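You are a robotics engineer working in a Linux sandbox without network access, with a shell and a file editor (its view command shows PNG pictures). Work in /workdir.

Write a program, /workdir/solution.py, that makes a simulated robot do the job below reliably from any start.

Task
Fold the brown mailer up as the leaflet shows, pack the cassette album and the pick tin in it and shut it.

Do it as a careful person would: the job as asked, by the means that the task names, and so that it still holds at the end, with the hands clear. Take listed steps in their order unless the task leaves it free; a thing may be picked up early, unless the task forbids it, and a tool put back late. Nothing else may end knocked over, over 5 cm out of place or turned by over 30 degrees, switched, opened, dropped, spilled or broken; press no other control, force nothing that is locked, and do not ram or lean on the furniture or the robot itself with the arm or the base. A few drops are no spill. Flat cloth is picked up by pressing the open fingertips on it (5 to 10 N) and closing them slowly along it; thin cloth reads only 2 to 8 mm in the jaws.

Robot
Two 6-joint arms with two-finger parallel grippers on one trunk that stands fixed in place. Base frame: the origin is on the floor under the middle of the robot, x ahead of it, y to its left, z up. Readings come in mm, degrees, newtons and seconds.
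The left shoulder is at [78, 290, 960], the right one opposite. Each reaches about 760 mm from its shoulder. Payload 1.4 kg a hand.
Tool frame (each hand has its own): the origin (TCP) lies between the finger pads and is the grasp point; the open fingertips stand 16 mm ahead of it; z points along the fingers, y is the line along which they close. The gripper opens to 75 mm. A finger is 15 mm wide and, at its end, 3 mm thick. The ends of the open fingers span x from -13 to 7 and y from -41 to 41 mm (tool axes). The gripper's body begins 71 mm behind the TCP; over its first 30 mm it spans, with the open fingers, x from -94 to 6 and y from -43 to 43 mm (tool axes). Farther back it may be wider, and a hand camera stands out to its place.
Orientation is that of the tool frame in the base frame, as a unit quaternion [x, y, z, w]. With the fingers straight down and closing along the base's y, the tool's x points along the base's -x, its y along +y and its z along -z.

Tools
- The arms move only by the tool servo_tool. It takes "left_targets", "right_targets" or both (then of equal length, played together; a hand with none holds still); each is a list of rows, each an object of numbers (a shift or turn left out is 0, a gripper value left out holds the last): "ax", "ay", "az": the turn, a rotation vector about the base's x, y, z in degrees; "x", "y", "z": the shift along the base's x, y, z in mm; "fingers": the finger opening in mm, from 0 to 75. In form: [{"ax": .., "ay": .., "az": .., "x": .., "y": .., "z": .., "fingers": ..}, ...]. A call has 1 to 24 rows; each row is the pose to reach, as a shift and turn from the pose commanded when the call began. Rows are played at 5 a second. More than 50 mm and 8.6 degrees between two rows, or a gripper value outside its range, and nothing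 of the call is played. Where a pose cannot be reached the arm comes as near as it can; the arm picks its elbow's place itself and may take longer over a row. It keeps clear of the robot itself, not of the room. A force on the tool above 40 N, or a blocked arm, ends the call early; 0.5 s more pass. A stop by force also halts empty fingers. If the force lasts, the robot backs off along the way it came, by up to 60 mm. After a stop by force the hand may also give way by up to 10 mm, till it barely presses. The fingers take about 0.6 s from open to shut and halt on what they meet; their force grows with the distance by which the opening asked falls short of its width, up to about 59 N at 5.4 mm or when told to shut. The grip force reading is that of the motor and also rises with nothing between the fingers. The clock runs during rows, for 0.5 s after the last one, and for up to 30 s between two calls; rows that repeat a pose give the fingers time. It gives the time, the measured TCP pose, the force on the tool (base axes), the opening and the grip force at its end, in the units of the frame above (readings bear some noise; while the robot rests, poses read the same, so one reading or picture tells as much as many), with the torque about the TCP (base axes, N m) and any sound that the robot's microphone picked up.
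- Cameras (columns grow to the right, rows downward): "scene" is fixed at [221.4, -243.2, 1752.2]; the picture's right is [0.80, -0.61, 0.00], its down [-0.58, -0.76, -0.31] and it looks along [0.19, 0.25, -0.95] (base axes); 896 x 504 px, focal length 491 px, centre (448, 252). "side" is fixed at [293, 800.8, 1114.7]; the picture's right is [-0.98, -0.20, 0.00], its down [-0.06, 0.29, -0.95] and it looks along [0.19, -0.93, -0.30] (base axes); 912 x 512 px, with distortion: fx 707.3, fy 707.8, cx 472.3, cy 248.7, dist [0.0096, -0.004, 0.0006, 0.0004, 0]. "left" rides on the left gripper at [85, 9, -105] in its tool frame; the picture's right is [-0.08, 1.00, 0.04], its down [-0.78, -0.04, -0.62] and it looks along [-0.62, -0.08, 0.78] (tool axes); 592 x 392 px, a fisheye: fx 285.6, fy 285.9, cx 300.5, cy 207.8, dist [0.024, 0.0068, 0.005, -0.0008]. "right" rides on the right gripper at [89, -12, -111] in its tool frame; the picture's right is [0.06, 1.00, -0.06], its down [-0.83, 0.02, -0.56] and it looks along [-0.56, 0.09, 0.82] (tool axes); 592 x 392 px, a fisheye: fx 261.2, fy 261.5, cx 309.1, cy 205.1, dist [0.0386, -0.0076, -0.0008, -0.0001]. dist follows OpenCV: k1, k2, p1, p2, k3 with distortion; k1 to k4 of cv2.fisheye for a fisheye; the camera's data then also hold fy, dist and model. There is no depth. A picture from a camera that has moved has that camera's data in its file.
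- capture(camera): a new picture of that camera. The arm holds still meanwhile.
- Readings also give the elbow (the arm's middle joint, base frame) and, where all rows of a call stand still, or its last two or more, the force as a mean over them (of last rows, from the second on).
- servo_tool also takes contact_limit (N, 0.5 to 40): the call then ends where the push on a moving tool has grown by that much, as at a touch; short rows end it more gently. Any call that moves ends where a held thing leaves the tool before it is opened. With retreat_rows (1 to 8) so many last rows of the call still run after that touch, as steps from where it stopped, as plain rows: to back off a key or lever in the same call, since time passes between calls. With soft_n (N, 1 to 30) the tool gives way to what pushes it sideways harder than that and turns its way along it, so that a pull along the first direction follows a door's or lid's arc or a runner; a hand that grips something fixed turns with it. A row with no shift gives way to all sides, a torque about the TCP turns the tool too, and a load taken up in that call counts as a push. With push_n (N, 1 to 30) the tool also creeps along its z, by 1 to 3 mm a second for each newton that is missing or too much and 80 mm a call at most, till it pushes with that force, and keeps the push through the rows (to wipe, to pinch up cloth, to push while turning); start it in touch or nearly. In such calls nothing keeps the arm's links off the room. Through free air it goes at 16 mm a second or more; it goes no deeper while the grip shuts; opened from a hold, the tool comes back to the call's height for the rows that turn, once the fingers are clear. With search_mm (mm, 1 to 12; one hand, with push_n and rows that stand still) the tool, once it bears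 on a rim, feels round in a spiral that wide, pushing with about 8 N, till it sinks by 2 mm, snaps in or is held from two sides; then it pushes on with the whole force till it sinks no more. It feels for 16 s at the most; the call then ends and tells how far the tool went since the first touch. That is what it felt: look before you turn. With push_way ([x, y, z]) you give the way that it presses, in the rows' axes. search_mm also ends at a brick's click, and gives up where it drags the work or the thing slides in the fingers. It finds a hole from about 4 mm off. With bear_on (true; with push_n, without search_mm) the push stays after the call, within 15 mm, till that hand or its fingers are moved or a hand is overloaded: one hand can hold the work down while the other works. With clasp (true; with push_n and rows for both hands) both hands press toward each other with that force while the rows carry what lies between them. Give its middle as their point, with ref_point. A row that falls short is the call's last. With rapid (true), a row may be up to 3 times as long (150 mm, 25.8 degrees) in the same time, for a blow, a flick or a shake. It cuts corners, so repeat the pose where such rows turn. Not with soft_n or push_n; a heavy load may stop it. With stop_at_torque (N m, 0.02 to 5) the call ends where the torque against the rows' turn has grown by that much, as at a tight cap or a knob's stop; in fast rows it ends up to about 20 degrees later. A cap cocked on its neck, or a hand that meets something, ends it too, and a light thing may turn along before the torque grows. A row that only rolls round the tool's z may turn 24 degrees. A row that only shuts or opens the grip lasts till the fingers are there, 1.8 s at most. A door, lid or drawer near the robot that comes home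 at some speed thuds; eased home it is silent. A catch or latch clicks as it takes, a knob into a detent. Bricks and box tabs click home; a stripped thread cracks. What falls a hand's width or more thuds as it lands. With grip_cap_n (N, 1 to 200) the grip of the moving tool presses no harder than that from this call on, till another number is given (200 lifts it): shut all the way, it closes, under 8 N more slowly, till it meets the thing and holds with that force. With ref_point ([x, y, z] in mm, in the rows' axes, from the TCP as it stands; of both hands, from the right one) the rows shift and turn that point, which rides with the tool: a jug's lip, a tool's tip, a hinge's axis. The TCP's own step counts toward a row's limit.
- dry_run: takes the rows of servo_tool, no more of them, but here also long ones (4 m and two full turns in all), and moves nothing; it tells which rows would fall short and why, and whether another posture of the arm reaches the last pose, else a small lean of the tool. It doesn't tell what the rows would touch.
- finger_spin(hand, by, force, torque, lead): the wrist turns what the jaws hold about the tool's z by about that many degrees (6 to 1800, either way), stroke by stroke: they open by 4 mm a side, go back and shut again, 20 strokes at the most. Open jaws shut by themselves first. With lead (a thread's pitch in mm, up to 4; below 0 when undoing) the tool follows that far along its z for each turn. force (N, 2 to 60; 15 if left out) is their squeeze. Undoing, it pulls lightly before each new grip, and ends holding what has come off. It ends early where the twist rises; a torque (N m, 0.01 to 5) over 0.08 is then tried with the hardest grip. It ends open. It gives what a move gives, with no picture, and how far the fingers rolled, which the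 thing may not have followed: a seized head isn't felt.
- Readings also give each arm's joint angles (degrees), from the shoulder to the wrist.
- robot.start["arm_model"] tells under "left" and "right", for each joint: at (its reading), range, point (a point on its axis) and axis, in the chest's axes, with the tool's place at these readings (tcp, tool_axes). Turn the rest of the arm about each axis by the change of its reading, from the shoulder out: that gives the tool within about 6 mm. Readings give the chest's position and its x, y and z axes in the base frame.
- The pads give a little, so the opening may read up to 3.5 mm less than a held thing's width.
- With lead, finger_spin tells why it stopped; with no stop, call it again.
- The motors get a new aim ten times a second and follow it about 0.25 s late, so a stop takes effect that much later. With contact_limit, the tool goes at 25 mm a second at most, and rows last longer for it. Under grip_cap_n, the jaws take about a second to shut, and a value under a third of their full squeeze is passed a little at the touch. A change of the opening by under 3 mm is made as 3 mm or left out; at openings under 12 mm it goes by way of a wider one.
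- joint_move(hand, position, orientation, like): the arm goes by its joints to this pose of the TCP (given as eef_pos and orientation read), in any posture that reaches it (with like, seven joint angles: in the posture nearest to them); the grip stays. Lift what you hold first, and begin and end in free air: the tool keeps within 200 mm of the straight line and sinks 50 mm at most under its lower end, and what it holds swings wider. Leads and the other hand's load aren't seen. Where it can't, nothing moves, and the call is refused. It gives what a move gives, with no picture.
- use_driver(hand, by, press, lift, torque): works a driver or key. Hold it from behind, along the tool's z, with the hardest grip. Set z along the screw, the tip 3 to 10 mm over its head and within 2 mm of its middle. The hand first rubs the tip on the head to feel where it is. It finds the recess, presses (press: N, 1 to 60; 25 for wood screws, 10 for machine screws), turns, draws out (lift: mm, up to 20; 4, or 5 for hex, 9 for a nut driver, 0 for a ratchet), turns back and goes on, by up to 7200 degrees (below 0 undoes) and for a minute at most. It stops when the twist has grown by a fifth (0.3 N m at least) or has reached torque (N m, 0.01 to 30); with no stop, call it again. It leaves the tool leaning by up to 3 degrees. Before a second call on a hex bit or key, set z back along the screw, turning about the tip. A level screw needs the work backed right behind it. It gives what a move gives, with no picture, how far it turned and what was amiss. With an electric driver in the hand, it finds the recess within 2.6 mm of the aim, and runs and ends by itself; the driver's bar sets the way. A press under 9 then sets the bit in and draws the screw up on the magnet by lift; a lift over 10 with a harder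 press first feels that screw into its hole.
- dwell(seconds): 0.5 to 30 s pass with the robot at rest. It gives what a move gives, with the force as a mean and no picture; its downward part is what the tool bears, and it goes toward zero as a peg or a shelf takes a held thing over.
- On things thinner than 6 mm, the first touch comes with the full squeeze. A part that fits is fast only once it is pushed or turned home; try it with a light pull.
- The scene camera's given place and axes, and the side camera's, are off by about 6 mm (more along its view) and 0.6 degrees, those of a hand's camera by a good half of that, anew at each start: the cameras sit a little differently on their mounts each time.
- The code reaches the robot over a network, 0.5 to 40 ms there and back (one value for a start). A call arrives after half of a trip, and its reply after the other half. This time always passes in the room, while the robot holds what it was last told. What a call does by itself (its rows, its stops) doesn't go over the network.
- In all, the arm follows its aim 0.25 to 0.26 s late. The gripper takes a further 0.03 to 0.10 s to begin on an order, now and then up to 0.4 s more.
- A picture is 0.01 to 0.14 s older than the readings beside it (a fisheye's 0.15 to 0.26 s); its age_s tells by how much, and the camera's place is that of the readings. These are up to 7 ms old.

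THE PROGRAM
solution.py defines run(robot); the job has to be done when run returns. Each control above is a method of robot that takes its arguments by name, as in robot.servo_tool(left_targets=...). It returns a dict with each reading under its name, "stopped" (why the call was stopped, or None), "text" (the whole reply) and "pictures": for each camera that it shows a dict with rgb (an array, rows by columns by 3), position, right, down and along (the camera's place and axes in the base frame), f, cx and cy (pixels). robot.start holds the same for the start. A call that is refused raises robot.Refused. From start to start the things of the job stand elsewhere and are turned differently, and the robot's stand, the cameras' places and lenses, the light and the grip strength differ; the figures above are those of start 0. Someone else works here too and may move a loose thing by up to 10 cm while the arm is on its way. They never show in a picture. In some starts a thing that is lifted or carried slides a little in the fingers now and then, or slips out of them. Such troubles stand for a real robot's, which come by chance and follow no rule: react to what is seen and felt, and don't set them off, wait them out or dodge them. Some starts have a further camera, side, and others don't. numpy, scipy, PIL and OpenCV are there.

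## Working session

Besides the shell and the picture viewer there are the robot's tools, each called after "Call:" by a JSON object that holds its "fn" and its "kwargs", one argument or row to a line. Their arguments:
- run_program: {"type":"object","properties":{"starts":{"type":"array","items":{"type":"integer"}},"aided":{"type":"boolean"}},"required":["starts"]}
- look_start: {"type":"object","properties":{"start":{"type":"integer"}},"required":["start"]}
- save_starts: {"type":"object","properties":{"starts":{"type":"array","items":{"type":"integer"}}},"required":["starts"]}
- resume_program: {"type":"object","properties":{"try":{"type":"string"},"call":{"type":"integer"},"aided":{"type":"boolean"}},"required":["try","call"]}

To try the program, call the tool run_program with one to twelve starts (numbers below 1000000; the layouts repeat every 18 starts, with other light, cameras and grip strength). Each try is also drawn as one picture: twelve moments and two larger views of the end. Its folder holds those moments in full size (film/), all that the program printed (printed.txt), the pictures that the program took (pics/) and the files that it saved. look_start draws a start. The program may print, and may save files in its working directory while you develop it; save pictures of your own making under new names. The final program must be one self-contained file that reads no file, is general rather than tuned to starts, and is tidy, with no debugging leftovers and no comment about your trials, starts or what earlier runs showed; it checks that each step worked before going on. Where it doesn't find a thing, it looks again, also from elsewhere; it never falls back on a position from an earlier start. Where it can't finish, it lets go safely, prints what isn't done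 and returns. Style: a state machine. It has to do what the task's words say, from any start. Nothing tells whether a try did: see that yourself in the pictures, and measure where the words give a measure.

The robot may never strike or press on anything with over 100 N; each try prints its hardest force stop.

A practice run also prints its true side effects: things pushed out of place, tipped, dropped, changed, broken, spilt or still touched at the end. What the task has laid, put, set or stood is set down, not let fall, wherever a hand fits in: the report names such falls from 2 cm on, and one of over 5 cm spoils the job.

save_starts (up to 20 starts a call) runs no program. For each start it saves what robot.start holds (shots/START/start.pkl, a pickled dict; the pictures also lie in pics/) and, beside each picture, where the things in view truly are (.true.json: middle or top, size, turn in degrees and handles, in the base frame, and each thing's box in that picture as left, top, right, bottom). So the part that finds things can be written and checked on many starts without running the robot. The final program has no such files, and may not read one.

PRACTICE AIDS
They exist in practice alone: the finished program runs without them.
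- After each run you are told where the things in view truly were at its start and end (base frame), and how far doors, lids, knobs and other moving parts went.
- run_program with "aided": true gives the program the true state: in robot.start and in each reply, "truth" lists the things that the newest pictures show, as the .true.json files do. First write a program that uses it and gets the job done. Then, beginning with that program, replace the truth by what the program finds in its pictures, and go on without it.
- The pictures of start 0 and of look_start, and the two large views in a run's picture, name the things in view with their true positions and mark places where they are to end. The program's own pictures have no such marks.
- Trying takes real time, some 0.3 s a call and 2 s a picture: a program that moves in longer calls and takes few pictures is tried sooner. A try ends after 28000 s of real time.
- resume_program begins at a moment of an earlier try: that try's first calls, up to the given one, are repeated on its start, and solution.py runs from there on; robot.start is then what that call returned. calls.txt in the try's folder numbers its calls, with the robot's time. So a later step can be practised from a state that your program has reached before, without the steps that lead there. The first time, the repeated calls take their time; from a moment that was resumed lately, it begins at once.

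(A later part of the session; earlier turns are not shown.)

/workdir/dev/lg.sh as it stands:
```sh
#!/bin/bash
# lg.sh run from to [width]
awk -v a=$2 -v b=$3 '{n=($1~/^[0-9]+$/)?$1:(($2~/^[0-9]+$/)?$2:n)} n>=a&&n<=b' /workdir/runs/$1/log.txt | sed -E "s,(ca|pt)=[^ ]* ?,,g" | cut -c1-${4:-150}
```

```bash
cd /workdir && dev/lg.sh 113_start64 85 125 260 | head -80
```

```text
85 fold_back r(8 71 38) g3 e(4 0 0) F(4 0 5)  rbe=-14 F=1 B=142 rlw=35 L=1
86 fold_back r(77 153 98) g3 e(2 3 -2) F(-1 0 0)  rbe=-1 B=79 low=0 lbe=-1
87 unpin l(-37 -6 35) g2 e(2 5 1) F(0 -1 -2)  bm=[427,-2,739]-90/0
90 VIS 77 e(-2 1 0) lfe:63/1 | B:79 L:0 lbe:-2 rbe:-1 |  5s
90 STATE RAISE_FRONT t=212
91 travel l(-110 33 61) g60 e(2 3 -1) F(0 -1 -1)  
92 travel r(43 171 146) g3 e(-2 1 -3) F(2 0 0)  
93 raise_front r(70 38 152) g3 e(4 -2 3) F(-2 2 0)  
94 raise_front r(154 41 115) g3 e(2 1 3) F(-2 2 -1)  bm=[432,-2,760]-90/23 B=69
95 raise_front l(-82 32 48) g60 e(-3 2 -2) F(0 0 0)  
96 raise_front l(-81 32 47) g20 e(-3 2 -2) F(0 0 1)  bm=[431,-2,758]-90/21 B=67 L=0
98 raise_front r(47 172 150) g3 e(1 2 1) F(2 0 1) l(-74 31 54) g4 e(3 1 4) F(-1 0 1)  bm=[432,-2,756]-89/18 F=15 B=66 rlw=34
99 raise_front l(-29 25 35) g3 e(13 -5 2) F(2 0 8)  bm=[446,-10,739]-89/0 F=103
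100 raise_front l(-72 31 32) g3 e(-3 1 1) F(-1 0 3)  bm=[422,-7,739]-91/0 F=62 B=67
101 raise_front l(-89 31 64) g34 e(-2 1 -1) F(1 -1 0)  F=55
104 VIS 62 e(-2 1 0) lfe:59/1 | F:55 B:67 |  3s
104 STATE FOLD_FRONT t=250
105 travel r(31 27 14) g3 e(0 2 -1) F(0 0 1)  
106 pin r(24 29 -2) g3 e(-8 4 -5) F(0 1 14)  
107 travel l(-79 39 35) g34 e(-2 2 -3) F(0 0 1)  
108 sweep l(-46 41 56) g34 e(-1 4 -2) F(-2 0 1) r(24 28 -1) g3 e(-8 3 -4) F(1 2 12)  F=82
109 sweep l(-22 41 39) g26 e(-4 4 -8) F(-5 2 4) r(24 28 -1) g3 e(-8 3 -4) F(3 0 9)  bm=[434,-4,739]-98/0 F=100
110 sweep l(-3 35 37) g21 e(5 -2 7) F(-3 0 6) r(24 29 -1) g3 e(-7 4 -4) F(1 2 12)  bm=[439,-6,739]-100/0 F=129
111 sweep l(-45 31 66) g35 e(3 -6 8) F(-1 1 -1) r(26 29 -1) g3 e(-6 4 -4) F(1 2 12)  F=73 lfe=0
112 fold_front l(-78 33 109) g35 e(2 -4 4) F(0 1 -1)  
113 unpin r(28 29 82) g3 e(2 0 3) F(0 0 -1)  
116 VIS 46 e(0 0 0) F:80/73 | F:80 lfe:-4 rfe:-2 |  6s
116 STATE FOLD_BACK_EAR left t=277
117 travel l(2 200 112) g60 e(2 0 2) F(-2 0 0)  
118 travel r(-67 47 72) g36 e(-2 -1 2) F(0 0 1)  
119 hold_front r(-57 49 30) g36 e(1 1 0) F(0 0 1)  
121 drag r(-47 48 33) g2 e(8 0 2) F(-1 1 1)  bm=[435,-5,740]-91/1 F=86
124 SEE 69 e(0 0 0)  | F:86 |  2s
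125 drag r(-51 48 32) g2 e(4 -1 1) F(2 -1 0)  bm=[421,-4,739]-90/0 F=88
```

```bash
cd /workdir && sed -n 1,420p src/e_job.py
```

```text
# ---------------------------------------------------------------- the job

PIN_FORCE = 16
UPRIGHT = 22        # up to this angle, the lid leaves room for a hand at the front wall
CAMERAS = (*HANDS, "scene")
LOOKOUTS = (((280, 420, 930), 0), ((330, 190, 920), 20), ((340, 400, 900), 20))     # of the left hand: place and lean
LOCKED = {"outer": 89.6, "rim": 80, "inner": 99, "back ear": 89.5, "front ear": 89.5}


def both(name, angle, spread):
    return {f"{hand} {name}": (angle, spread) for hand in HANDS}


class Job:
    def __init__(self, robot):
        self.robot, self.belief = robot, Belief()
        self.arms = Arms(robot, self.belief)
        self.held = self.arms.held
        self.work_place = None                  # where the mailer is folded
        self.things = {}                        # the blocks of the things whose place on the table is known
        self.load, self.load_width = None, 0    # the block of the thing last picked up, and its width in the fingers
        self.locked, self.packed, self.creased = set(), set(), set()        # side walls, things, and flaps of the lid
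        self.covered = False                    # whether the tray's top was last seen to be plain card
        self.tries, self.failures = Counter(), 0        # how often each step was begun, and how many failed in a row

    # ------------------------------------------------------------ looking

    def take(self, camera):
        return self.view_of(camera, self.robot.capture(camera=camera)["pictures"][camera])

    def view_of(self, camera, picture):
        arms, values = self.arms, self.belief.values
        if camera in HANDS:
            view = View(camera, picture, arms.joints(camera), self.held[camera])
            view.hide_hand(values, arms.gap(camera))
        else:
            view = View(camera, picture)
            for hand in HANDS:
                view.hide_balls(values, *hand_balls(hand, arms.joints(hand), arms.gap(hand), values))
        return view

    def check(self, folds, slide=4):
        """Looks at the mailer after a step that should have left these folds at these angles, give or take."""
        fixed = {f"{hand} {name}": (angle, 0) for hand in self.locked for name, angle in LOCKED.items()}
        if self.locked:
            fixed.update({"front": (89.3, 0.7), "back": (90.5, 0.5)} if len(self.locked) == 2 else {"front": (87, 2), "back": (87, 2)})
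        fixed.update({wing: (86, 2) for wing in self.creased - {"tuck"}})
        self.belief.doubt("place", [slide, slide, slide / 2])
        known = self.belief.copy()
        for name in FOLDS:
            if name in fixed or name in folds:
                self.belief.set(name, *{**folds, **fixed}[name])
            else:
                self.belief.doubt(name, 2 if abs(self.belief[name]) > 5 else 0.5)
        views, before = [self.take(camera) for camera in CAMERAS], self.belief.copy()
        loose = [names for names in COURSES if names[0] not in fixed]
        fit = self.belief.track(views, [names for names in loose if names[0] in folds])
        if fit < 25:
            for trial in (before.found_anew(views[-1])[0], before):
                other = trial.track(views, loose)
                if other > max(fit + 8, 25):
                    self.belief.values, self.belief.cov, fit = trial.values, trial.cov, other
        if fit < -20:
            self.belief.values, self.belief.cov = known.values, known.cov
            raise Failed("the mailer is not to be made out")
        return fit

    # ------------------------------------------------------------ small moves

    def here(self, hand):
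        return Way(*self.arms.tip(hand), self.arms.opening[hand])

    def on(self, name, point, angles, axes=np.eye(3)):
        """A point of the flat blank and axes that ride on its panel, with the creases folded by these angles."""
        panels, point = cut_blank(self.belief["size"]), np.array(point, float)
        for angle in angles[::-1]:
            panel = panels[name]
            fold = turn(panel.axis * angle)
            point, axes, name = panel.pivot + fold @ (point - panel.pivot), fold @ axes, panel.parent
        return point, axes

    def against(self, name, edge, angles, axes, opening, depth=15, force=0):
        """One finger's inner face against a panel's outer side, reaching `depth` past this point of its edge."""
        point, panel_axes = self.on(name, (*edge, 0), angles)
        normal, inward = -panel_axes[:, 2], -panel_axes @ USUAL_BLANK[name].out
        finger = np.sign(axes[:, 1] @ (normal - UP))
        if axes[:, 2] @ normal > 0:
            along = np.cross(normal, inward)
            inward = unit(axes[:, 2] - along * (axes[:, 2] @ along))
        point = point + depth * inward + 1.5 * normal
        return Way([*point[:2], max(point[2], 6)], axes, opening, finger, -force * normal)

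    def leaning(self, hand, path, least=0):
        """The path, as a function of the tool's lean ahead, at the least lean that keeps it within reach."""
        leans = np.arange(least, least + 41, 4)
        margins = [min(self.arms.margin(hand, path(lean)), 5) for lean in leans]
        return path(leans[np.argmax(margins)])

    def obstacles(self):
        return np.vstack([mailer_lines(self.belief.values)[0], *(block_points(*thing) for thing in self.things.items())])

    def travel(self, hand, way, height, load=0):
        """Up, across at this height at least, and down to the waypoint, by the route that keeps best clear."""
        start, obstacles, routes = self.here(hand), self.obstacles(), []
        for level in (height, height + 50, max(height + 100, start.tip[2] + 50)):
            first, last = (end.shifted(z=max(level - end.tip[2], 0)) for end in (start, way))
            routes.append([start, first, last, way])
            for corner in ((-50, 60), (-50, 130), (-40, 200), (0, 250), (90, 240)):
                routes += [[start, first, Way((*corner, level), end.axes, end.opening), last, way] for end in (start, way)]
        best, least = None, np.inf
        for route in sorted(routes, key=route_length):
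            crowding = self.arms.crowding(hand, route, obstacles, load) if route_length(route) + 100 < least else np.inf
            if crowding < least:
                best, least = route, crowding
        self.arms.move({hand: best[1:]}, hold=3)
        self.arms.settle(hand)

    def lookout(self, hand, number):
        point, lean = LOOKOUTS[number % len(LOOKOUTS)]
        return Way(*self.arms.from_room(hand, mirror(hand) @ point, pointing(lean)), WIDE)

    def step_aside(self, hand):
        astray = self.belief["front"] > 33 and not self.in_place(3)
        way = self.lookout(hand, 0) if astray else Way((0, 200, 110), pointing(10, 30, 30), 60)
        if np.linalg.norm(self.here(hand).tip - way.tip) > 25:
            self.travel(hand, way, 90)

    def pinch(self, hand, part):
        """Shuts the fingers on a panel."""
        self.held[hand] = part
        if not 0.8 < self.arms.grip(hand, 0) < 8:
            raise Failed(f"the {hand} hand missed the {part}")

    def release(self, hand):
        """Lets go of what the hand holds of the mailer, and takes the hand out of the way."""
        if self.held[hand]:
            self.let_go(hand, 32, 70 if self.held[hand] == "ear" else 55)
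        self.step_aside(hand)

    def pin(self, hand, way, height=40, force=(0, 0, -PIN_FORCE)):
        """Presses the card onto the table with both fingertips."""
        self.travel(hand, way.shifted(z=12), height)
        self.arms.move({hand: [way, way.pressing(*force)]}, 6, hold=3)
        if self.arms.force(hand)[2] < PIN_FORCE / 3:
            raise Failed(f"the {hand} hand doesn't bear on the card")

    def unpin(self, hand, height=30):
        way = self.here(hand)
        self.arms.move({hand: [way, way.shifted(z=6), way.shifted(z=height)]}, 20)

    def hook(self, hand, hinge, out, length, axes, push=7, opening=40, top=60):
        """Walks a fingertip outward over a flat panel till it steps down onto the table, presses on the panel's edge
        and eases it up so far that it stays clear of the table."""
        hinge, out = np.array([*hinge, 0.0]), np.array([*out, 0.0])
        finger, axes = np.sign(axes[:, 1] @ out), turn(7 * np.cross(UP, out)) @ axes

        def at(radius, rise, push=0, down=0):
            return Way(hinge + radius * (out * cos(rise) + UP * sin(rise)), axes, opening, finger, -push * out - down * UP)

        self.travel(hand, at(length - 10, 0).shifted(z=16), 60)
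        self.check({})
        heights = []
        for radius in length + np.arange(-11, 10, 2.5):
            self.arms.move({hand: [at(radius - 1, 0).shifted(z=8), at(radius, 0).shifted(z=8), at(radius, 0, 0, 3)]}, 4, hold=1)
            heights.append(self.arms.tip(hand)[0][2])
            if max(heights) - heights[-1] > 1.4:
                break
        hinge += (self.arms.tip(hand)[0] - at(length + 1.5, 0).tip) * np.abs(out + UP) - 0.5 * UP
        self.arms.move({hand: [at(length, 0, 0, 4), at(length, 0, 4, 6), at(length, 0, push, 6), at(length, 0, push, 3), at(length, 0, push)]}, 3, hold=2)
        self.arms.move({hand: [at(length, rise, push + (4.5 - push) * rise / top) for rise in np.linspace(10, top, 6)]}, 3, hold=5)
        self.arms.move({hand: [at(length, top).shifted(*(30 * out))]}, 8, hold=5)

    # ------------------------------------------------------------ states

    def survey(self):
        """Finds the mailer, and learns the arms' errors from how the hands' cameras see it."""
        self.arms.move({hand: [self.lookout(hand, self.tries[State.SURVEY, ()] - 1)] for hand in HANDS}, hold=4)
        for camera in CAMERAS[::-1]:
            found, count = self.belief.found_anew(self.take(camera))
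            if count > 150:
                break
        else:
            raise Failed("the mailer is not to be seen")
        self.belief.values, self.belief.cov = found.values, found.cov
        self.calibrate()
        x, y, _ = self.belief["place"]
        self.work_place = np.array([max(303 + 1.7 * self.belief["size"][1], x - 25), np.clip(y / 4, -30, -5), 0])

    def calibrate(self):
        stations = (((-20, 100, 160), 5, 10, 30), ((10, 90, 90), 0, 30, 90), ((140, 75, 70), 30, 0, 0),
                    ((110, 110, 125), 10, 45, 20), ((20, 165, 115), 5, -5, 70))
        for number, (point, ahead, inward, roll) in enumerate(stations):
            paths = {hand: self.leaning(hand, lambda lean: [Way(point, pointing(lean, inward, roll), WIDE)], ahead)
                     for hand in HANDS}
            self.arms.move(paths, hold=5)
            for hand in HANDS:
                view = self.take(hand)
                if number in (0, 2):
                    self.belief.learn_fingertips(view, self.arms.gap(hand))
                self.belief.track([view])

    def missing(self):
        return [name for name in THINGS if name not in (*self.things, *self.packed, *self.held.values())]

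    def in_tray(self, blocks):
        (a, b, _), (origin, axes) = self.belief["size"], self.arms.mailer_axes("left")
        return (np.abs((blocks[..., :3] - origin) @ axes)[..., :2] < [b, a]).all(-1) & (len(self.locked) == 2)

    def tray_floor(self):
        return CARD + THINGS["cassette"][1] * ("cassette" in self.packed)

    def find_things(self):
        """Looks over the table and into the tray from several places."""
        views, first = [], 2 * self.tries[State.FIND_THINGS, ()] - 1
        for number in (first, first + 1):
            for hand in HANDS:
                self.travel(hand, self.lookout(hand, number), 130)
            views += [self.take(camera) for camera in CAMERAS]
        for name in self.missing():
            blocks = np.vstack([self.belief.scatter([470, 0, self.belief["table"], 0, roll, *THINGS[name]], (240, 600, 0, 180), 20000)
                                for roll in (0, 90)])
            blocks[:, 2] += self.tray_floor() * self.in_tray(blocks)
            block, fit = self.belief.find_thing(name, views, blocks)
            if min(fit) < 0.7 or fit.prod() < 1.2:
                continue
            if self.in_tray(block) and not stands(block):
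                self.packed.add(name)
            else:
                self.things[name] = block

    def hook_wing(self):
        a, b, h = self.belief["size"]
        u = 2 * b + 1.19 * h - 1
        hook = self.leaning("right", lambda lean: [Way((u, a - 30, 50), pointing(lean))], 5)[0]
        pins = [Way((u - 22, v, CARD), rot("z", -swing) @ pointing(lean), WIDE)
                for swing, v in ((0, 40), (25, 45), (50, 55)) for lean in range(5, 42, 6)]
        merits = [min(self.arms.margin("left", [pin]), 5)
                  + min(room_between(*self.arms.balls("left", pin), *self.arms.balls("right", hook)), 35) / 10 for pin in pins]
        self.pin("left", pins[np.argmax(merits)], force=(0, -3, -18))
        self.hook("right", (u, a - 11), (0, 1), 0.83 * h, hook.axes, 11)
        self.unpin("left", 60)
        self.check({"right wing": (25, 10)})

    def take_wing(self):
        """Pinches the lid's wing. Gives the grip as a function of the back wall's angle and the wing's."""
        a, b, h = self.belief["size"]
        back = self.belief["back"]

        def grip(lean, wall, wing=42, opening=0):
            point = (b + 1.83 * h + 5, a + 0.83 * h - 33, CARD / 2)
            return Way(*self.on("left wing", point, (wall, 0, wing), rot("x", -90) @ pointing(lean)), opening)

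        def approach(lean):
            return [grip(lean, back, 40, 36).shifted(v=28), grip(lean, back, 40, 36)]

        lean = max(range(-8, 33, 4), key=lambda lean: min(self.arms.margin("right", approach(lean) + [grip(lean, 30)]), 5))
        self.travel("right", approach(lean)[0], 50)
        self.arms.move({"right": approach(lean)[1:]}, 10, hold=2)
        self.pinch("right", "wing")
        return partial(grip, lean)

    def lift_lid(self):
        """Raises lid and back wall by the wing, and draws the mailer by it to where both hands reach all of it."""
        flat = self.belief["back"] < 15
        if flat:
            self.pin("left", Way((-12, 55, CARD), pointing(0, 20, 90), 65))
        grip, rest = self.take_wing(), max(self.belief["back"], 30)
        if flat:
            rise = [grip(wall) for wall in range(10, 86, 5)]
            rise = [way for k, way in enumerate(rise) if self.arms.margin("right", rise[:k + 1]) > 2 or k < 5]
            self.arms.move({"right": rise}, 15, hold=12)
            self.arms.move({"right": rise[:3:-1] + [grip(30, 72)]}, 15, hold=5)
            self.arms.move({"right": [grip(30)]}, 15)
            self.unpin("left", 60)
        self.step_aside("left")
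        self.drag("right", grip(rest), {"back": (rest, 4), "right wing": (42, 3)})
        self.let_go("right", 46, 42)
        self.check({"right wing": (36, 5), "back": (rest - 3, 5), "lid": (0, 2)}, 8)

    def drag(self, hand, way, folds):
        """Draws the mailer to the work place. It trails the hand, so what is missing is looked at and made up."""
        extra = np.zeros(3)
        for _ in range(3):
            self.belief.set("place", self.work_place + extra, 0)
            self.arms.move({hand: [way]}, 8, hold=4)
            self.belief.set("place", self.work_place, 0)
            self.check(folds, 12)
            if self.in_place(0.4):
                return
            extra = np.clip(extra + self.work_place - self.belief["place"], [-25, -25, -10], [25, 25, 10])

    def in_place(self, slack=1):
        return (np.abs(self.belief["place"] - self.work_place) < slack * np.array([15, 25, 7])).all()

    def behind(self, wall, clear=5):
        """A fingertip behind the back wall's top corner, when the wall stands at this angle."""
        a, b, h = self.belief["size"]
        axes = rot("z", np.interp(wall, (30, 90, 120), (10, -6, 0))) @ pointing(0, np.interp(wall, (90, 150), (60, 40)))
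        if wall >= 90:
            return Way(self.on("back", (b + h + 4, a - 29, -clear), [wall])[0], axes)
        return Way(self.on("back", (b + h + 14, a - 11, -clear), [wall])[0] + 21 * axes[:, 2], axes)

    def fold_back(self):
        b, behind = self.belief["size"][1], self.behind
        self.pin("left", self.leaning("left", lambda give: [Way((12 - b, -15, CARD), pointing(50 - give / 8, 0, 90))])[0])
        under = behind(self.belief["back"] - 6)
        under.tip[2] = max(under.tip[2], 8)
        self.travel("right", under.shifted(v=70), 30)
        self.arms.move({"right": [under]}, 12)
        self.arms.move({"right": [behind(wall) for wall in range(40, 141, 10)] + [behind(150).pressing(-2, 0, -5)]}, 15, hold=20)
        self.arms.move({"right": [behind(wall) for wall in range(140, 79, -10)] + [behind(78).shifted(v=80, z=40)]}, 15)
        self.unpin("left")
        self.check({"back": (79, 6), "lid": (0, 3), **both("back ear", -4, 3)})

    def hold_front(self, hand):
        """Takes the front wall, stands it upright and presses it onto the table."""
        if self.held[hand] == "front wall":
            return
        self.release(OTHER[hand])
        a, wall = self.belief["size"][0], self.belief["front"]

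        def grip(wall, depth=28, opening=0):
            return self.front_grip(wall, a - 52, 38, 0, None, depth, opening)

        self.travel(hand, grip(wall, -12, 36), 85)
        self.arms.move({hand: [grip(wall, opening=36)]}, 12, hold=2)
        self.pinch(hand, "front wall")
        if not self.in_place(0.7):
            self.drag(hand, grip(89), {"front": (87, 3)})
        self.arms.move({hand: [grip(89), grip(89).pressing(z=-12)]}, 5, hold=3)
        self.check({"front": (88, 2)}, 6)

    def front_grip(self, wall, v, inward, tilt=0, lean=None, depth=24, opening=0):
        """The left fingers about the front wall, which stands at this angle to the table."""
        a, b, h = self.belief["size"]
        reach = h - 1 - depth
        point = (b - 2 * b * cos(tilt) - reach * cos(wall), v, CARD / 2 + 2 * b * sin(tilt) + reach * sin(wall))
        return Way(point, pointing(lean or 90 - wall, inward, 90), opening)

    def raise_front(self):
        """The right hand tips the mailer back by its lid; the left takes the front wall and bends it against the table."""
        a, b, h = self.belief["size"]
        back, lid = self.belief["back"], self.belief["lid"]

        def on_lid(tilt):
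            return Way(self.on("lid", (3 * b + h - 18, 40, CARD + 4), (back - tilt, lid))[0], pointing(25, 20, 90))

        def grip(wall, *rest):
            return self.front_grip(wall, 30, 15, *rest)

        self.travel("left", grip(20, 20, 30, -12, 60), 60)
        self.travel("right", on_lid(-12).shifted(v=a + 30), 150)
        self.arms.move({"right": [on_lid(-12), on_lid(-4)]})
        self.arms.move({"right": [on_lid(tilt) for tilt in (0, 10, 20, 33)]}, 8)
        self.arms.move({"left": [grip(20, 20, 45, 24, 60)]}, 12, hold=2)
        self.arms.move({"left": [grip(20, 20, 50, 24, 20)]}, 5, hold=2)
        self.arms.move({"right": [on_lid(15), on_lid(0), on_lid(-12), on_lid(-12).shifted(v=a + 30)],
                        "left": [grip(32, 17, 50)]}, 10)
        self.arms.move({"left": [grip(50, 10), grip(60), grip(80), grip(110)]}, 12, hold=10)
        self.arms.move({"left": [grip(80), grip(62)]}, 12, hold=2)
        self.arms.move({"left": [grip(62, 0, None, 24, 34), grip(62, 0, None, -15, 34)]}, 15, hold=5)
        self.check({"front": (56, 6), "back": (min(back, 68), 5)})

    def fold_front(self):
        a, b, h = self.belief["size"]
        hold = Way((b - 22, 25, CARD), pointing(9, 36, 90))

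        def before(wall, force=0):
            axes = pointing(*(np.interp(wall, (50, 110), keys) for keys in ((36, 48), (22, 36))), 90)
            return self.against("front", (1 - b - h, 37), [wall], axes, np.interp(wall, (110, 145), (34, 20)), 12, force)

        def sweep(walls, forces, hold_rows=0):
            ways = [before(wall, force) for wall, force in zip(walls, forces)]
            self.arms.move({"left": ways, "right": [hold.pressing(-0.8 * way.force[0], 0, -13) for way in ways]}, 8, hold_rows)

        self.pin("right", hold, 85)
        self.travel("left", before(self.belief["front"] - 12), 60)
        sweep((60, 75, 90), (1, 2, 3), 2)
        sweep((100, 115, 130), (4, 5, 5), 2)
        sweep((145, 155), (5, 5), 20)
        sweep((145, 130, 115, 100, 85), (3, 2, 1, 0, 0))
        self.arms.move({"left": [before(75).shifted(-25, 0, 50)]}, 15, hold=5)
        self.unpin("right", 80)
        self.check({"front": (85, 5), **both("front ear", -15, 4)}, 6)

    def fold_front_ear(self, hand):
        self.hold_front(OTHER[hand])
        a, b, h = self.belief["size"]
        wall = self.belief["front"]

        def at(ear):
            axes = rot("z", np.interp(ear, (20, 90), (60, 15))) @ pointing(0, np.interp(ear, (20, 90), (30, 38)))
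            return Way(self.on("left front ear", (-b - 27, a + 0.92 * b - 17, -3), (wall, ear))[0], axes, 60, 1)

        self.travel(hand, at(self.belief[hand + " front ear"] - 15), 85)
        self.arms.move({hand: [at(ear) for ear in range(0, 91, 15)]}, 15, hold=2)
        self.arms.move({hand: [at(ear) for ear in (105, 120, 135, 145, 156)]}, 15, hold=15)
        self.arms.move({hand: [at(ear) for ear in range(120, 44, -15)] + [at(45).shifted(z=55)]}, 15, hold=6)
        self.check({hand + " front ear": (87, 4)})

    def fold_back_ear(self, hand):
        self.hold_front(OTHER[hand])
        a, b, h = self.belief["size"]
        wall = self.belief["back"]

        def at(ear):
            swing, lean = (np.interp(ear, (10, 50, 90, 130), keys) for keys in ((0, 5, 30, 60), (35, 50, 50, 42)))
            return Way(self.on("left back ear", (b + 24, a + 0.92 * b - 17, -6), (wall, ear))[0], rot("z", swing) @ pointing(0, lean))

        self.travel(hand, at(-15).shifted(13, 45, 25), 85)
        self.arms.move({hand: [at(-15).shifted(13, 0, 3)]}, 20)
        self.arms.move({hand: [at(ear) for ear in range(0, 91, 15)]}, 15, hold=2)
        self.arms.move({hand: [at(ear) for ear in (105, 120, 135, 145, 156)]}, 15, hold=15)
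        self.arms.move({hand: [at(ear) for ear in range(120, 44, -15)] + [at(45).shifted(-30, 50, 55)]}, 15, hold=6)
        self.check({hand + " back ear": (86, 4), "back": (wall - 2, 4)})

    def hold_ear(self, hand, ear=72):
        """Takes the back ear and pulls the back wall upright by it, till the ear bears on the table."""
```

```bash
cd /workdir && sed -n 420,800p src/e_job.py
```

```text
        """Takes the back ear and pulls the back wall upright by it, till the ear bears on the table."""
        a, b, h = self.belief["size"]
        back, now = self.belief["back"], self.belief[hand + " back ear"]

        def grip(wall, ear, height=0.4 * h, opening=0):
            axes = rot("y", 90) @ rot("z", -90) @ pointing(42)
            return Way(*self.on("left back ear", (b + height, a + 0.6 * b, CARD / 2), (wall, ear), axes), opening)

        self.travel(hand, grip(back, now, h + 8, 36), 85)
        self.arms.move({hand: [grip(back, now, opening=36)]}, 12, hold=2)
        self.pinch(hand, "ear")
        self.arms.move({hand: [grip(90, ear), grip(92, ear).pressing(z=-6)]}, 5, hold=2)
        eased = grip(87, ear).shifted(*(self.here(hand).tip - grip(92, ear).tip))
        self.arms.move({hand: [eased]}, 3, hold=2)

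    def hook_side(self, hand):
        self.hold_front(OTHER[hand])
        a, b, h = self.belief["size"]
        self.hook(hand, (0, a + h + 3), (0, 1), h - 0.5, pointing(10), top=66)
        self.check({hand + " outer": (0, 1), hand + " rim": (19, 6), hand + " inner": (0, 2)})

    def side_angles(self, hand):
        return [self.belief[f"{hand} {name}"] for name in ("outer", "rim", "inner")]

    def raise_side(self, hand):
        """Takes the side flap by its end and stands the outer wall up."""
        self.hold_front(OTHER[hand])
        a, b, h = self.belief["size"]

        def grip(outer, inner, force=0, opening=0, depth=22):
            point = self.on("left inner", (-6, a + 2 * h + 2.5 - depth, CARD / 2), (outer, inner * 0.8, inner * 0.2))[0]
            return Way(point, rot("x", outer + inner - 90) @ pointing(20), opening, 0, rot("x", outer) @ UP * force)

        def under(angles, *rest):
            return self.against("left inner", (-6, a + 2 * h + 2.5), angles, grip(0, 47).axes, *rest)

        first = under(self.side_angles(hand), 36, 20)
        self.travel(hand, first.shifted(v=22), 60)
        self.arms.move({hand: [first, under((5, 34, 8), 30, 22, 1.5), grip(5, 42)]}, 5)
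        self.pinch(hand, "side flap")
        self.arms.move({hand: [grip(6, inner).pressing(v=-inner / 18) for inner in (60, 80, 100, 115)]}, 8, hold=5)
        self.arms.move({hand: [grip(20, 70, 2), grip(50, 52, 2), grip(70, 40, 2), grip(88, 26, 2)]}, 8, hold=5)
        self.arms.move({hand: [grip(70, 35, 1), grip(50, 48), grip(48, 48, 0, 36), grip(48, 48, 0, 36, -20)]}, 12, hold=5)
        self.held[hand] = None
        self.check({hand + " outer": (44, 5), hand + " rim": (44, 5), hand + " inner": (0, 2)})

    def astride_side(self, bend, opening=None):
        """One fingertip against the upright outer wall, the other on the inner wall, which is bent from it by this angle."""
        a, b, h = self.belief["size"]
        depth, ahead, inward = (np.interp(bend, (60, 92, 115, 132, 155), keys) for keys in
                                ((24, 24, 24, 22, 3), (24, 44, 44, 40, 33), (54, 36, 16, 0, -10)))
        rim, axes = min(0.65 * bend, 78), pointing(ahead, inward)
        point = self.on("left inner", (-6, a + 2 * h + 2.5 - depth, -2), (89, rim, bend - rim))[0]
        span = max((a + 3 - point[1]) / axes[1, 1], ([point[0], a + 3, h] - point) @ axes[:, 1])
        return Way(point, axes, opening or span, -1)

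    def roll_side(self, hand):
        """Pushes the side flap over the ears till its inner wall is level."""
        upright, level = self.astride_side(60), self.astride_side(90).shifted(v=4).pressing(z=-2)
        self.travel(hand, upright.shifted(v=92, z=-14), 100)
        self.arms.move({hand: [upright.shifted(v=32, z=-14), upright.shifted(v=15, z=-4), upright,
                               self.astride_side(76), level]}, 8, hold=2)
        if self.here(hand).tip[2] > level.tip[2] + 14:
            raise Failed("the side flap doesn't bend over")

    def tuck_side(self, hand):
        """Folds the inner wall down."""
        self.arms.move({hand: [self.astride_side(bend) for bend in (104, 115)]}, 4, hold=2)
        self.arms.move({hand: [self.astride_side(bend) for bend in (124, 132)]}, 4, hold=2)
        self.arms.move({hand: [self.astride_side(bend) for bend in (142, 155)]}, 6, hold=2)

    def seat_tabs(self, hand):
        """Squeezes the double wall and draws its inner side down till the tabs click into their slots."""
        shut = self.astride_side(180)

        def clamp(height):
            return Way([*shut.tip[:2], height], shut.axes, 8)

        self.arms.grip(hand, self.arms.opening[hand], 25)
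        self.arms.move({hand: [clamp(16)]}, 2, hold=5)
        if self.arms.gap(hand) > 16.5:
            self.arms.move({hand: [clamp(self.here(hand).tip[2] + 3)]}, 2, hold=5)
        for squeeze in (8, 13):
            if self.arms.clicks < 2 * len(self.locked) + 2 and 10 < self.arms.grip(hand, 8, squeeze) < 22:
                self.arms.move({hand: [clamp(self.here(hand).tip[2] - 13)]}, 1.5, hold=3)
        self.arms.grip(hand, self.arms.gap(hand) + 16)
        self.arms.move({hand: [self.here(hand).shifted(-35, -12, 70)]}, 20, hold=5)

    def check_side(self, hand):
        if self.held[OTHER[hand]] == "ear":
            self.release(OTHER[hand])
        if self.arms.clicks >= 2 * len(self.locked) + 2:
            self.locked.add(hand)
        folds = {name: (self.belief[name], 5) for name in ("lid", "right wing", OTHER[hand] + " back ear")}
        self.check({**folds, "back": (85, 6), hand + " outer": (89, 3), hand + " rim": (75, 5), hand + " inner": (102, 5)}, 6)

    def seat_side(self, hand):
        """Seats a side wall that is folded but has not clicked. One that stays folded after two more squeezes is in."""
        self.hold_front(OTHER[hand])
        astride = self.astride_side(155)
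        self.travel(hand, astride.shifted(-35, 0, 70), 100)
        self.arms.move({hand: [astride.shifted(v=8, z=6)]}, 10, hold=2)
        self.seat_tabs(hand)
        self.check_side(hand)
        if self.tries[State.SEAT_SIDE, (hand,)] > 1 and sum(self.side_angles(hand)) > 260:
            self.locked.add(hand)
            self.arms.clicks = 2 * len(self.locked)

    def lock_side(self, hand):
        """Rolls the side flap over the ears into its slots. Till one side is locked, the back wall has to be held upright."""
        helper = OTHER[hand]
        self.hold_front(helper)
        self.roll_side(hand)
        if not self.locked:
            self.let_go(helper)
            self.hold_ear(helper)
        self.tuck_side(hand)
        self.seat_tabs(hand)
        self.check_side(hand)

    def let_go(self, hand, opening=32, back=55):
        """Opens the fingers and draws them back along their length."""
        self.arms.move({hand: [self.here(hand)]})
        self.arms.grip(hand, opening)
        self.held[hand] = None
        self.arms.move({hand: [self.here(hand).back(back)]}, 20, hold=5)

    def grasp(self, hand, block):
        """The grip on a thing that is best within reach, and its width: from above if it stands, else aslant."""
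        length, width, height = block_extent(block)
        if stands(block):
            grips = [(90, pointing(lean, 0, 90), width, lean / 4) for lean in (0, 4, 8, 12)]
        else:
            grips = [(0, pointing(35), width, 0), (90, pointing(35), length, 10 if length < WIDE else np.inf)]
        point = block[:3] + max(height - 26, 4) * UP
        choices = [(Way(*self.arms.from_room(hand, point, rot("z", block[3] + swing + half) @ axes), min(across + 35, WIDE)), across, cost)
                   for swing, axes, across, cost in grips for half in (0, 180)]
        merits = [min(self.arms.margin(hand, [way, way.back(50)]), 20) - cost
                  + 2 * min(room_between(*self.arms.balls(hand, way), self.obstacles()), 5) for way, _, cost in choices]
        return choices[np.argmax(merits)][:2]

    def confirm(self, hand, name, block, yaw_reach):
        """Looks at a thing from just above the place where it should be."""
        seen, fit = self.belief.find_thing(name, [self.take(hand)], self.belief.scatter(block, (15, 15, 0, yaw_reach), 1500))
        if np.hypot(*(seen - block)[:2]) > 25 or fit[0] < 0.25 or sum(fit) < 0.55:
            raise Failed(f"the {name} is not where it should be")
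        self.things[name] = seen

    def feel_load(self, hand):
        """Makes sure that the thing is still between the fingers."""
        name = self.held[hand]
        if abs(self.arms.gap(hand) - self.load_width) > 9:
            self.held[hand] = None
            raise Failed(f"the {name} is not in the {hand} hand's grip")

    def straddle(self, hand, way):
        """Gets the fingers about a thing that barely fits between them: one goes down first and nudges it."""
        across = way.axes[:, 1]
        ways = [Way(way.tip + (nudge - self.load_width / 2) * across, turn(tilt * np.cross(across, UP)) @ way.axes, WIDE, -1)
                for nudge, tilt in ((-12, 16), (3, 16), (9, 0))]
        self.arms.move({hand: [ways[0].back(40), ways[0]]}, 12)
        self.arms.move({hand: ways[1:]}, 2, hold=2)

    def pick_up(self, name):
        """Lifts a thing just off the table, with the hand on its side."""
        hand = "left" if self.things[name][1] > self.work_place[1] else "right"
        if self.locked:
            self.release(hand)
            self.release(OTHER[hand])
        self.travel(hand, self.grasp(hand, self.things[name])[0].back(50), 110)
        self.confirm(hand, name, self.things.pop(name), 15)
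        self.load = self.things.pop(name)
        way, self.load_width = self.grasp(hand, self.load)
        if self.load_width < WIDE - 12:
            self.arms.move({hand: [way.back(40), way]}, 12, hold=2)
        else:
            self.straddle(hand, way)
        self.arms.grip(hand, 0, 20)
        self.held[hand] = name
        self.feel_load(hand)
        self.load_width = self.arms.gap(hand)
        self.arms.move({hand: [self.here(hand).shifted(z=10)]}, 20, hold=2)
        self.feel_load(hand)

    def in_the_way(self, name):
        """Whether a thing stands where the hands will pass when they fold the mailer."""
        u, v, z = (block_points(name, self.things[name]) - [*self.work_place[:2], self.belief["table"]]).T
        return ((np.abs(v) < 268) & (u < 235) | (np.abs(v) < 340) & (u < 85) & (z > 30)).any()

    def set_aside(self, name, hand):
        """Moves a thing out of the hands' way, just above the table."""
        block, (aside, axes) = self.load.copy(), (366, pointing()) if stands(self.load) else (320, pointing(35))
        block[0] = np.clip(block[0], self.belief["place"][0] + 40, self.work_place[0] + 100)
        block[1] = self.work_place[1] + SIDE[hand] * aside
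        way = Way(*self.arms.from_room(hand, block[:3] + max(block_extent(block)[2] - 26, 4) * UP, axes), 0)
        self.arms.move({hand: [way.shifted(z=10)]}, 15, hold=2)
        self.set_down(hand, way, 30, 60)
        self.confirm(hand, name, block, 180)

    def set_down(self, hand, way, room, back):
        self.feel_load(hand)
        self.arms.move({hand: [way, way.pressing(z=-2)]}, 4, hold=2)
        self.let_go(hand, min(self.load_width + room, WIDE), back)

    def pack(self, name, hand):
        """Lays a thing flat in the tray: the cassette on its floor, the tin on the cassette."""
        b, floor = self.belief["size"][1], self.tray_floor()
        if stands(self.load):
            self.tip_in(hand, np.array([b - 20, 0, floor]))
        else:
            u, axes = (b - 55, pointing(35)) if name == "tin" else (0, pointing(0, 35, 90))
            way = Way((u, 0, floor + 4), axes, 0)
            self.travel(hand, way.shifted(z=15), 90, self.load[5])
            self.set_down(hand, way, 14, 80)
        self.packed.add(name)
        self.check({})

    def tip_in(self, hand, foot):
        """Stands a thing aslant in the tray, then lets it down along the front finger."""
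        length, thickness, height = block_extent(self.load)

        def at(slope, lean, past, opening):
            axes = pointing(lean, 0, 90)
            return Way(foot + height * np.array([-cos(slope), 0, sin(slope)]) + past * axes[:, 2], axes, opening, -1)

        held = at(48, 42, 26, thickness)
        held.opening = 0
        self.travel(hand, held.shifted(-4, 0, 15), 125, length + 10)
        self.feel_load(hand)
        self.arms.move({hand: [held]}, 5, hold=2)
        self.held[hand] = None
        self.arms.move({hand: [at(48, 42, 26, thickness + 6), at(44, 38, 18, 36), at(33, 25, 8, 36), at(28, 25, -10, 36)]}, 4, hold=2)
        self.arms.move({hand: [self.here(hand).back(70)]}, 20, hold=5)

    def fold_wing(self, hand):
        """One finger sweeps the wing round, at first by its edge; the other comes to bear on the lid from behind."""
        self.hold_front(OTHER[hand])
        a, b, h = self.belief["size"]
        start = min(self.belief["lid"], 0)

        def at(wing, room=0, force=0, lid=3, clear=2):
            spot, lid = (b + 1.85 * h, a + 0.83 * h - 28, -clear), start + lid
            point, panel = self.on("left wing", spot, (90, lid, wing))
            axes, back = pointing(6, 58, 90), self.on("lid", (spot[0], 0, 0), (90, lid))[0]
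            opening = np.clip((back - point) @ axes[:, 1] + room, 13, WIDE)
            return Way(point, rot("z", np.interp(wing, (0, 30, 60, 100), (0, 28, 28, 0))) @ axes, opening, -1, force * panel[:, 2])

        first = at(0, lid=0, clear=18)
        if self.belief[hand + " wing"] < 55:
            self.travel(hand, first.shifted(v=36, z=15), 120)
            self.arms.move({hand: [first, at(15, lid=5), at(35, 0, 1, 8), at(55, 10, 2, 5), at(75, 30, 2), at(95, 30, 3)]}, 10, hold=2)
        else:
            self.travel(hand, at(45, 30).back(60), 120)
            self.arms.move({hand: [at(45, 30), at(75, 30, 2), at(95, 30, 3)]}, 10, hold=2)
        last, free = at(162), at(100, 20).shifted(v=18)
        self.arms.move({hand: [at(115, 20, 3), at(135, 0, 2), at(150), Way(last.tip, last.axes, 20)]}, 6)
        self.arms.grip(hand, 12.5)
        folded = np.linalg.norm(self.here(hand).tip - last.tip) < 12
        self.arms.move({hand: [at(135, 2).shifted(2, 3), at(105, 10).shifted(2, 3), free]}, 6)
        self.arms.move({hand: [free.back(55), free.back(55).shifted(u=-50, v=15)]}, 15, hold=5)
        self.check({hand + " wing": (86, 4) if folded else (55, 20), "lid": (start / 2 + 2, 4)})
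        if folded and self.belief[hand + " wing"] > 70:
            self.creased.add(hand + " wing")

    def bend_tuck(self, hand):
        """Takes the tuck flap from above and breaks its crease, tilting the lid back to keep the hand within reach."""
        if self.belief["lid"] < UPRIGHT:
            self.hold_front(OTHER[hand])
        a, b, h = self.belief["size"]

        def grip(lid, tuck, opening=0):
            point = self.on("tuck", (3 * b + 1.83 * h - 32, a - 56, CARD / 2), (90, lid, tuck))[0]
            return Way(point, pointing(max(lid + tuck, 10), 36, 90), opening)

        start, tuck = self.belief["lid"], self.belief["tuck"]
        self.travel(hand, grip(start, tuck, 50).back(40), 200)
        self.arms.move({hand: [grip(start, tuck, 50), grip(max(start, 7), max(tuck, 3), 24)]}, 10, hold=2)
        self.pinch(hand, "tuck flap")
        upright = [grip(lid, 30 - lid / 2) for lid in np.arange(4, max(start, 5), 15)[::-1]]
        last = self.leaning(hand, lambda give: [grip(-36 - give / 4, 121).pressing(u=2)])
        self.arms.move({hand: [*upright, grip(-3, 55), grip(-9, 75), grip(-21, 99), *last]}, 8, hold=5)
        free = grip(0, 70, 40)
        self.arms.move({hand: [grip(-19, 99), grip(-3, 79), grip(6, 70), grip(0, 70), free, free.back(50)]}, 12, hold=5)
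        self.held[hand] = None
        self.creased.add("tuck")
        self.check({"tuck": (63, 3), "lid": (start / 4 - 5, 3)})

    def on_lid(self, lid, lean, opening, force=4):
        """The rear fingertip on the lid, near the tuck flap."""
        a, b, h = self.belief["size"]
        return Way(self.on("lid", (3 * b + h - 41, 0, 0), (91, lid))[0], pointing(lean, 36, 90), opening, 1, (0, 0, -force))

    def astride_tuck(self, lid, tuck=133, force=0, room=0):
        """The front fingertip on the tuck flap and the rear one on the lid."""
        a, b, h = self.belief["size"]
        crease, reach = 3 * b + h - 6, min(0.83 * h - 14, 35)
        front = self.on("tuck", (crease + reach + (133 - tuck) / 40, 0, 0), (91, lid, tuck))[0]
        back = self.on("lid", (crease - reach, 0, 0), (91, lid))[0]
        lean = max(lid + tuck / 2 - 90, 38 - tuck / 2, -14)
        axes = pointing(lean, np.interp(lean, (-14, -4), (44, 36)), 90)
        return Way(front, axes, min((back - front) @ axes[:, 1] + room, WIDE), -1, force * unit([b, 0, h] - front))

    def squeeze_tuck(self, hand):
        """Pushes the tuck flap down and squeezes it toward the lid between two fingertips. Gives the lid's angle then."""
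        astride, start, tuck = self.astride_tuck, self.belief["lid"] - 2, min(self.belief["tuck"], 75)
        first, lid = astride(start, tuck, 0, 28), min(start + 5, 42)
        self.travel(hand, first.shifted(4, 0, 16), first.tip[2] + 45)
        pushed = astride(lid + 1, 115, 2.5, 14)
        self.arms.move({hand: [first, astride(lid, tuck + 15, 1, 28), astride(lid, 100, 2.5, 20), pushed]}, 5, hold=2)
        lag = np.clip(self.here(hand).tip - pushed.tip, -10, 10)
        last = [way.shifted(*-lag).pressing(*way.force) for way in (astride(lid + 3, 127, 2.5, 5), astride(lid + 5, force=2))]
        self.arms.move({hand: last}, 4, hold=2)
        if np.linalg.norm(self.here(hand).tip - last[1].tip) > 14 or self.arms.gap(hand) > last[1].opening + 5:
            self.leave_lid(hand, lid)
            raise Failed("the fingers didn't get astride the tuck flap")
        return lid + 5

    def leave_lid(self, hand, lid):
        """Takes the lid back to this angle, and lets it and its tuck flap spring up."""
        way = self.astride_tuck(lid)
        wide = Way(way.tip, pointing(0, 36, 90), WIDE)
        self.arms.move({hand: [way, wide.shifted(z=30), wide.shifted(z=90)]}, 8, hold=5)

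    def lower_lid(self, hand, start, end):
        """Lowers the lid with its squeezed tuck flap. If it sticks, a wing has landed on a side wall."""
        if start >= end:
            return
        ways = [self.astride_tuck(angle).pressing(z=-3) for angle in np.linspace(start, end, 4)]
        self.arms.move({hand: ways}, 6, hold=2)
        if (self.here(hand).tip - ways[-1].tip) @ (cos(end), 0, sin(end)) > 15:
            self.creased -= {"left wing", "right wing"}
            self.leave_lid(hand, 0)
            raise Failed("the lid doesn't go down")

    def shut_lid(self, hand):
        """Leads the tuck flap into the tray. While the lid is upright, the other hand keeps the tray from sliding."""
        helper, upright = OTHER[hand], self.belief["lid"] < UPRIGHT
        if upright and not self.in_place():
            self.hold_front(helper)
        self.release(helper)
        self.check({})
        stop = Way((-self.belief["size"][1] - 10, 15, 20), pointing(22, 40, 90))
        if upright:
            self.travel(helper, stop.shifted(u=-16), 85)
            self.arms.move({helper: [stop]}, 6)
        lid = self.squeeze_tuck(hand)
        if upright:
            self.lower_lid(hand, lid, 36)
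            self.arms.move({helper: [stop.shifted(-12, 10), stop.shifted(-12, 140, 40)]}, 20)
            self.step_aside(helper)
        self.lower_lid(hand, max(lid, 36), 46)
        self.lower_lid(hand, 46, 73)
        self.arms.move({hand: [self.on_lid(75, 24, 36), self.on_lid(76, 4, 50), self.on_lid(80, 0, 66)]}, 4, hold=2)
        self.press_home(hand)

    def press_lid(self, hand):
        self.travel(hand, self.on_lid(self.belief["lid"] - 12, 0, 66, 0), 130)
        self.press_home(hand)

    def press_home(self, hand):
        self.arms.move({hand: [self.on_lid(84, 2, 66), self.on_lid(91, 5, 66), self.on_lid(91, 5, 66, 8)]}, 4, hold=10)
        self.arms.move({hand: [self.on_lid(91, 5, 66, 0), self.on_lid(91, 5, 66).shifted(z=8)]}, 2)
        self.unpin(hand, 60)
        self.step_aside(hand)
        self.robot.dwell(seconds=3)
        self.check({"lid": (90, 4), "tuck": (89, 3)}, 6)
        self.covered = sum(top_contrast(self.belief.values, self.take(camera)) for camera in HANDS) < 1.1
        if not self.covered:
            self.check({"lid": (45, 12), "tuck": (40, 30)}, 6)
```

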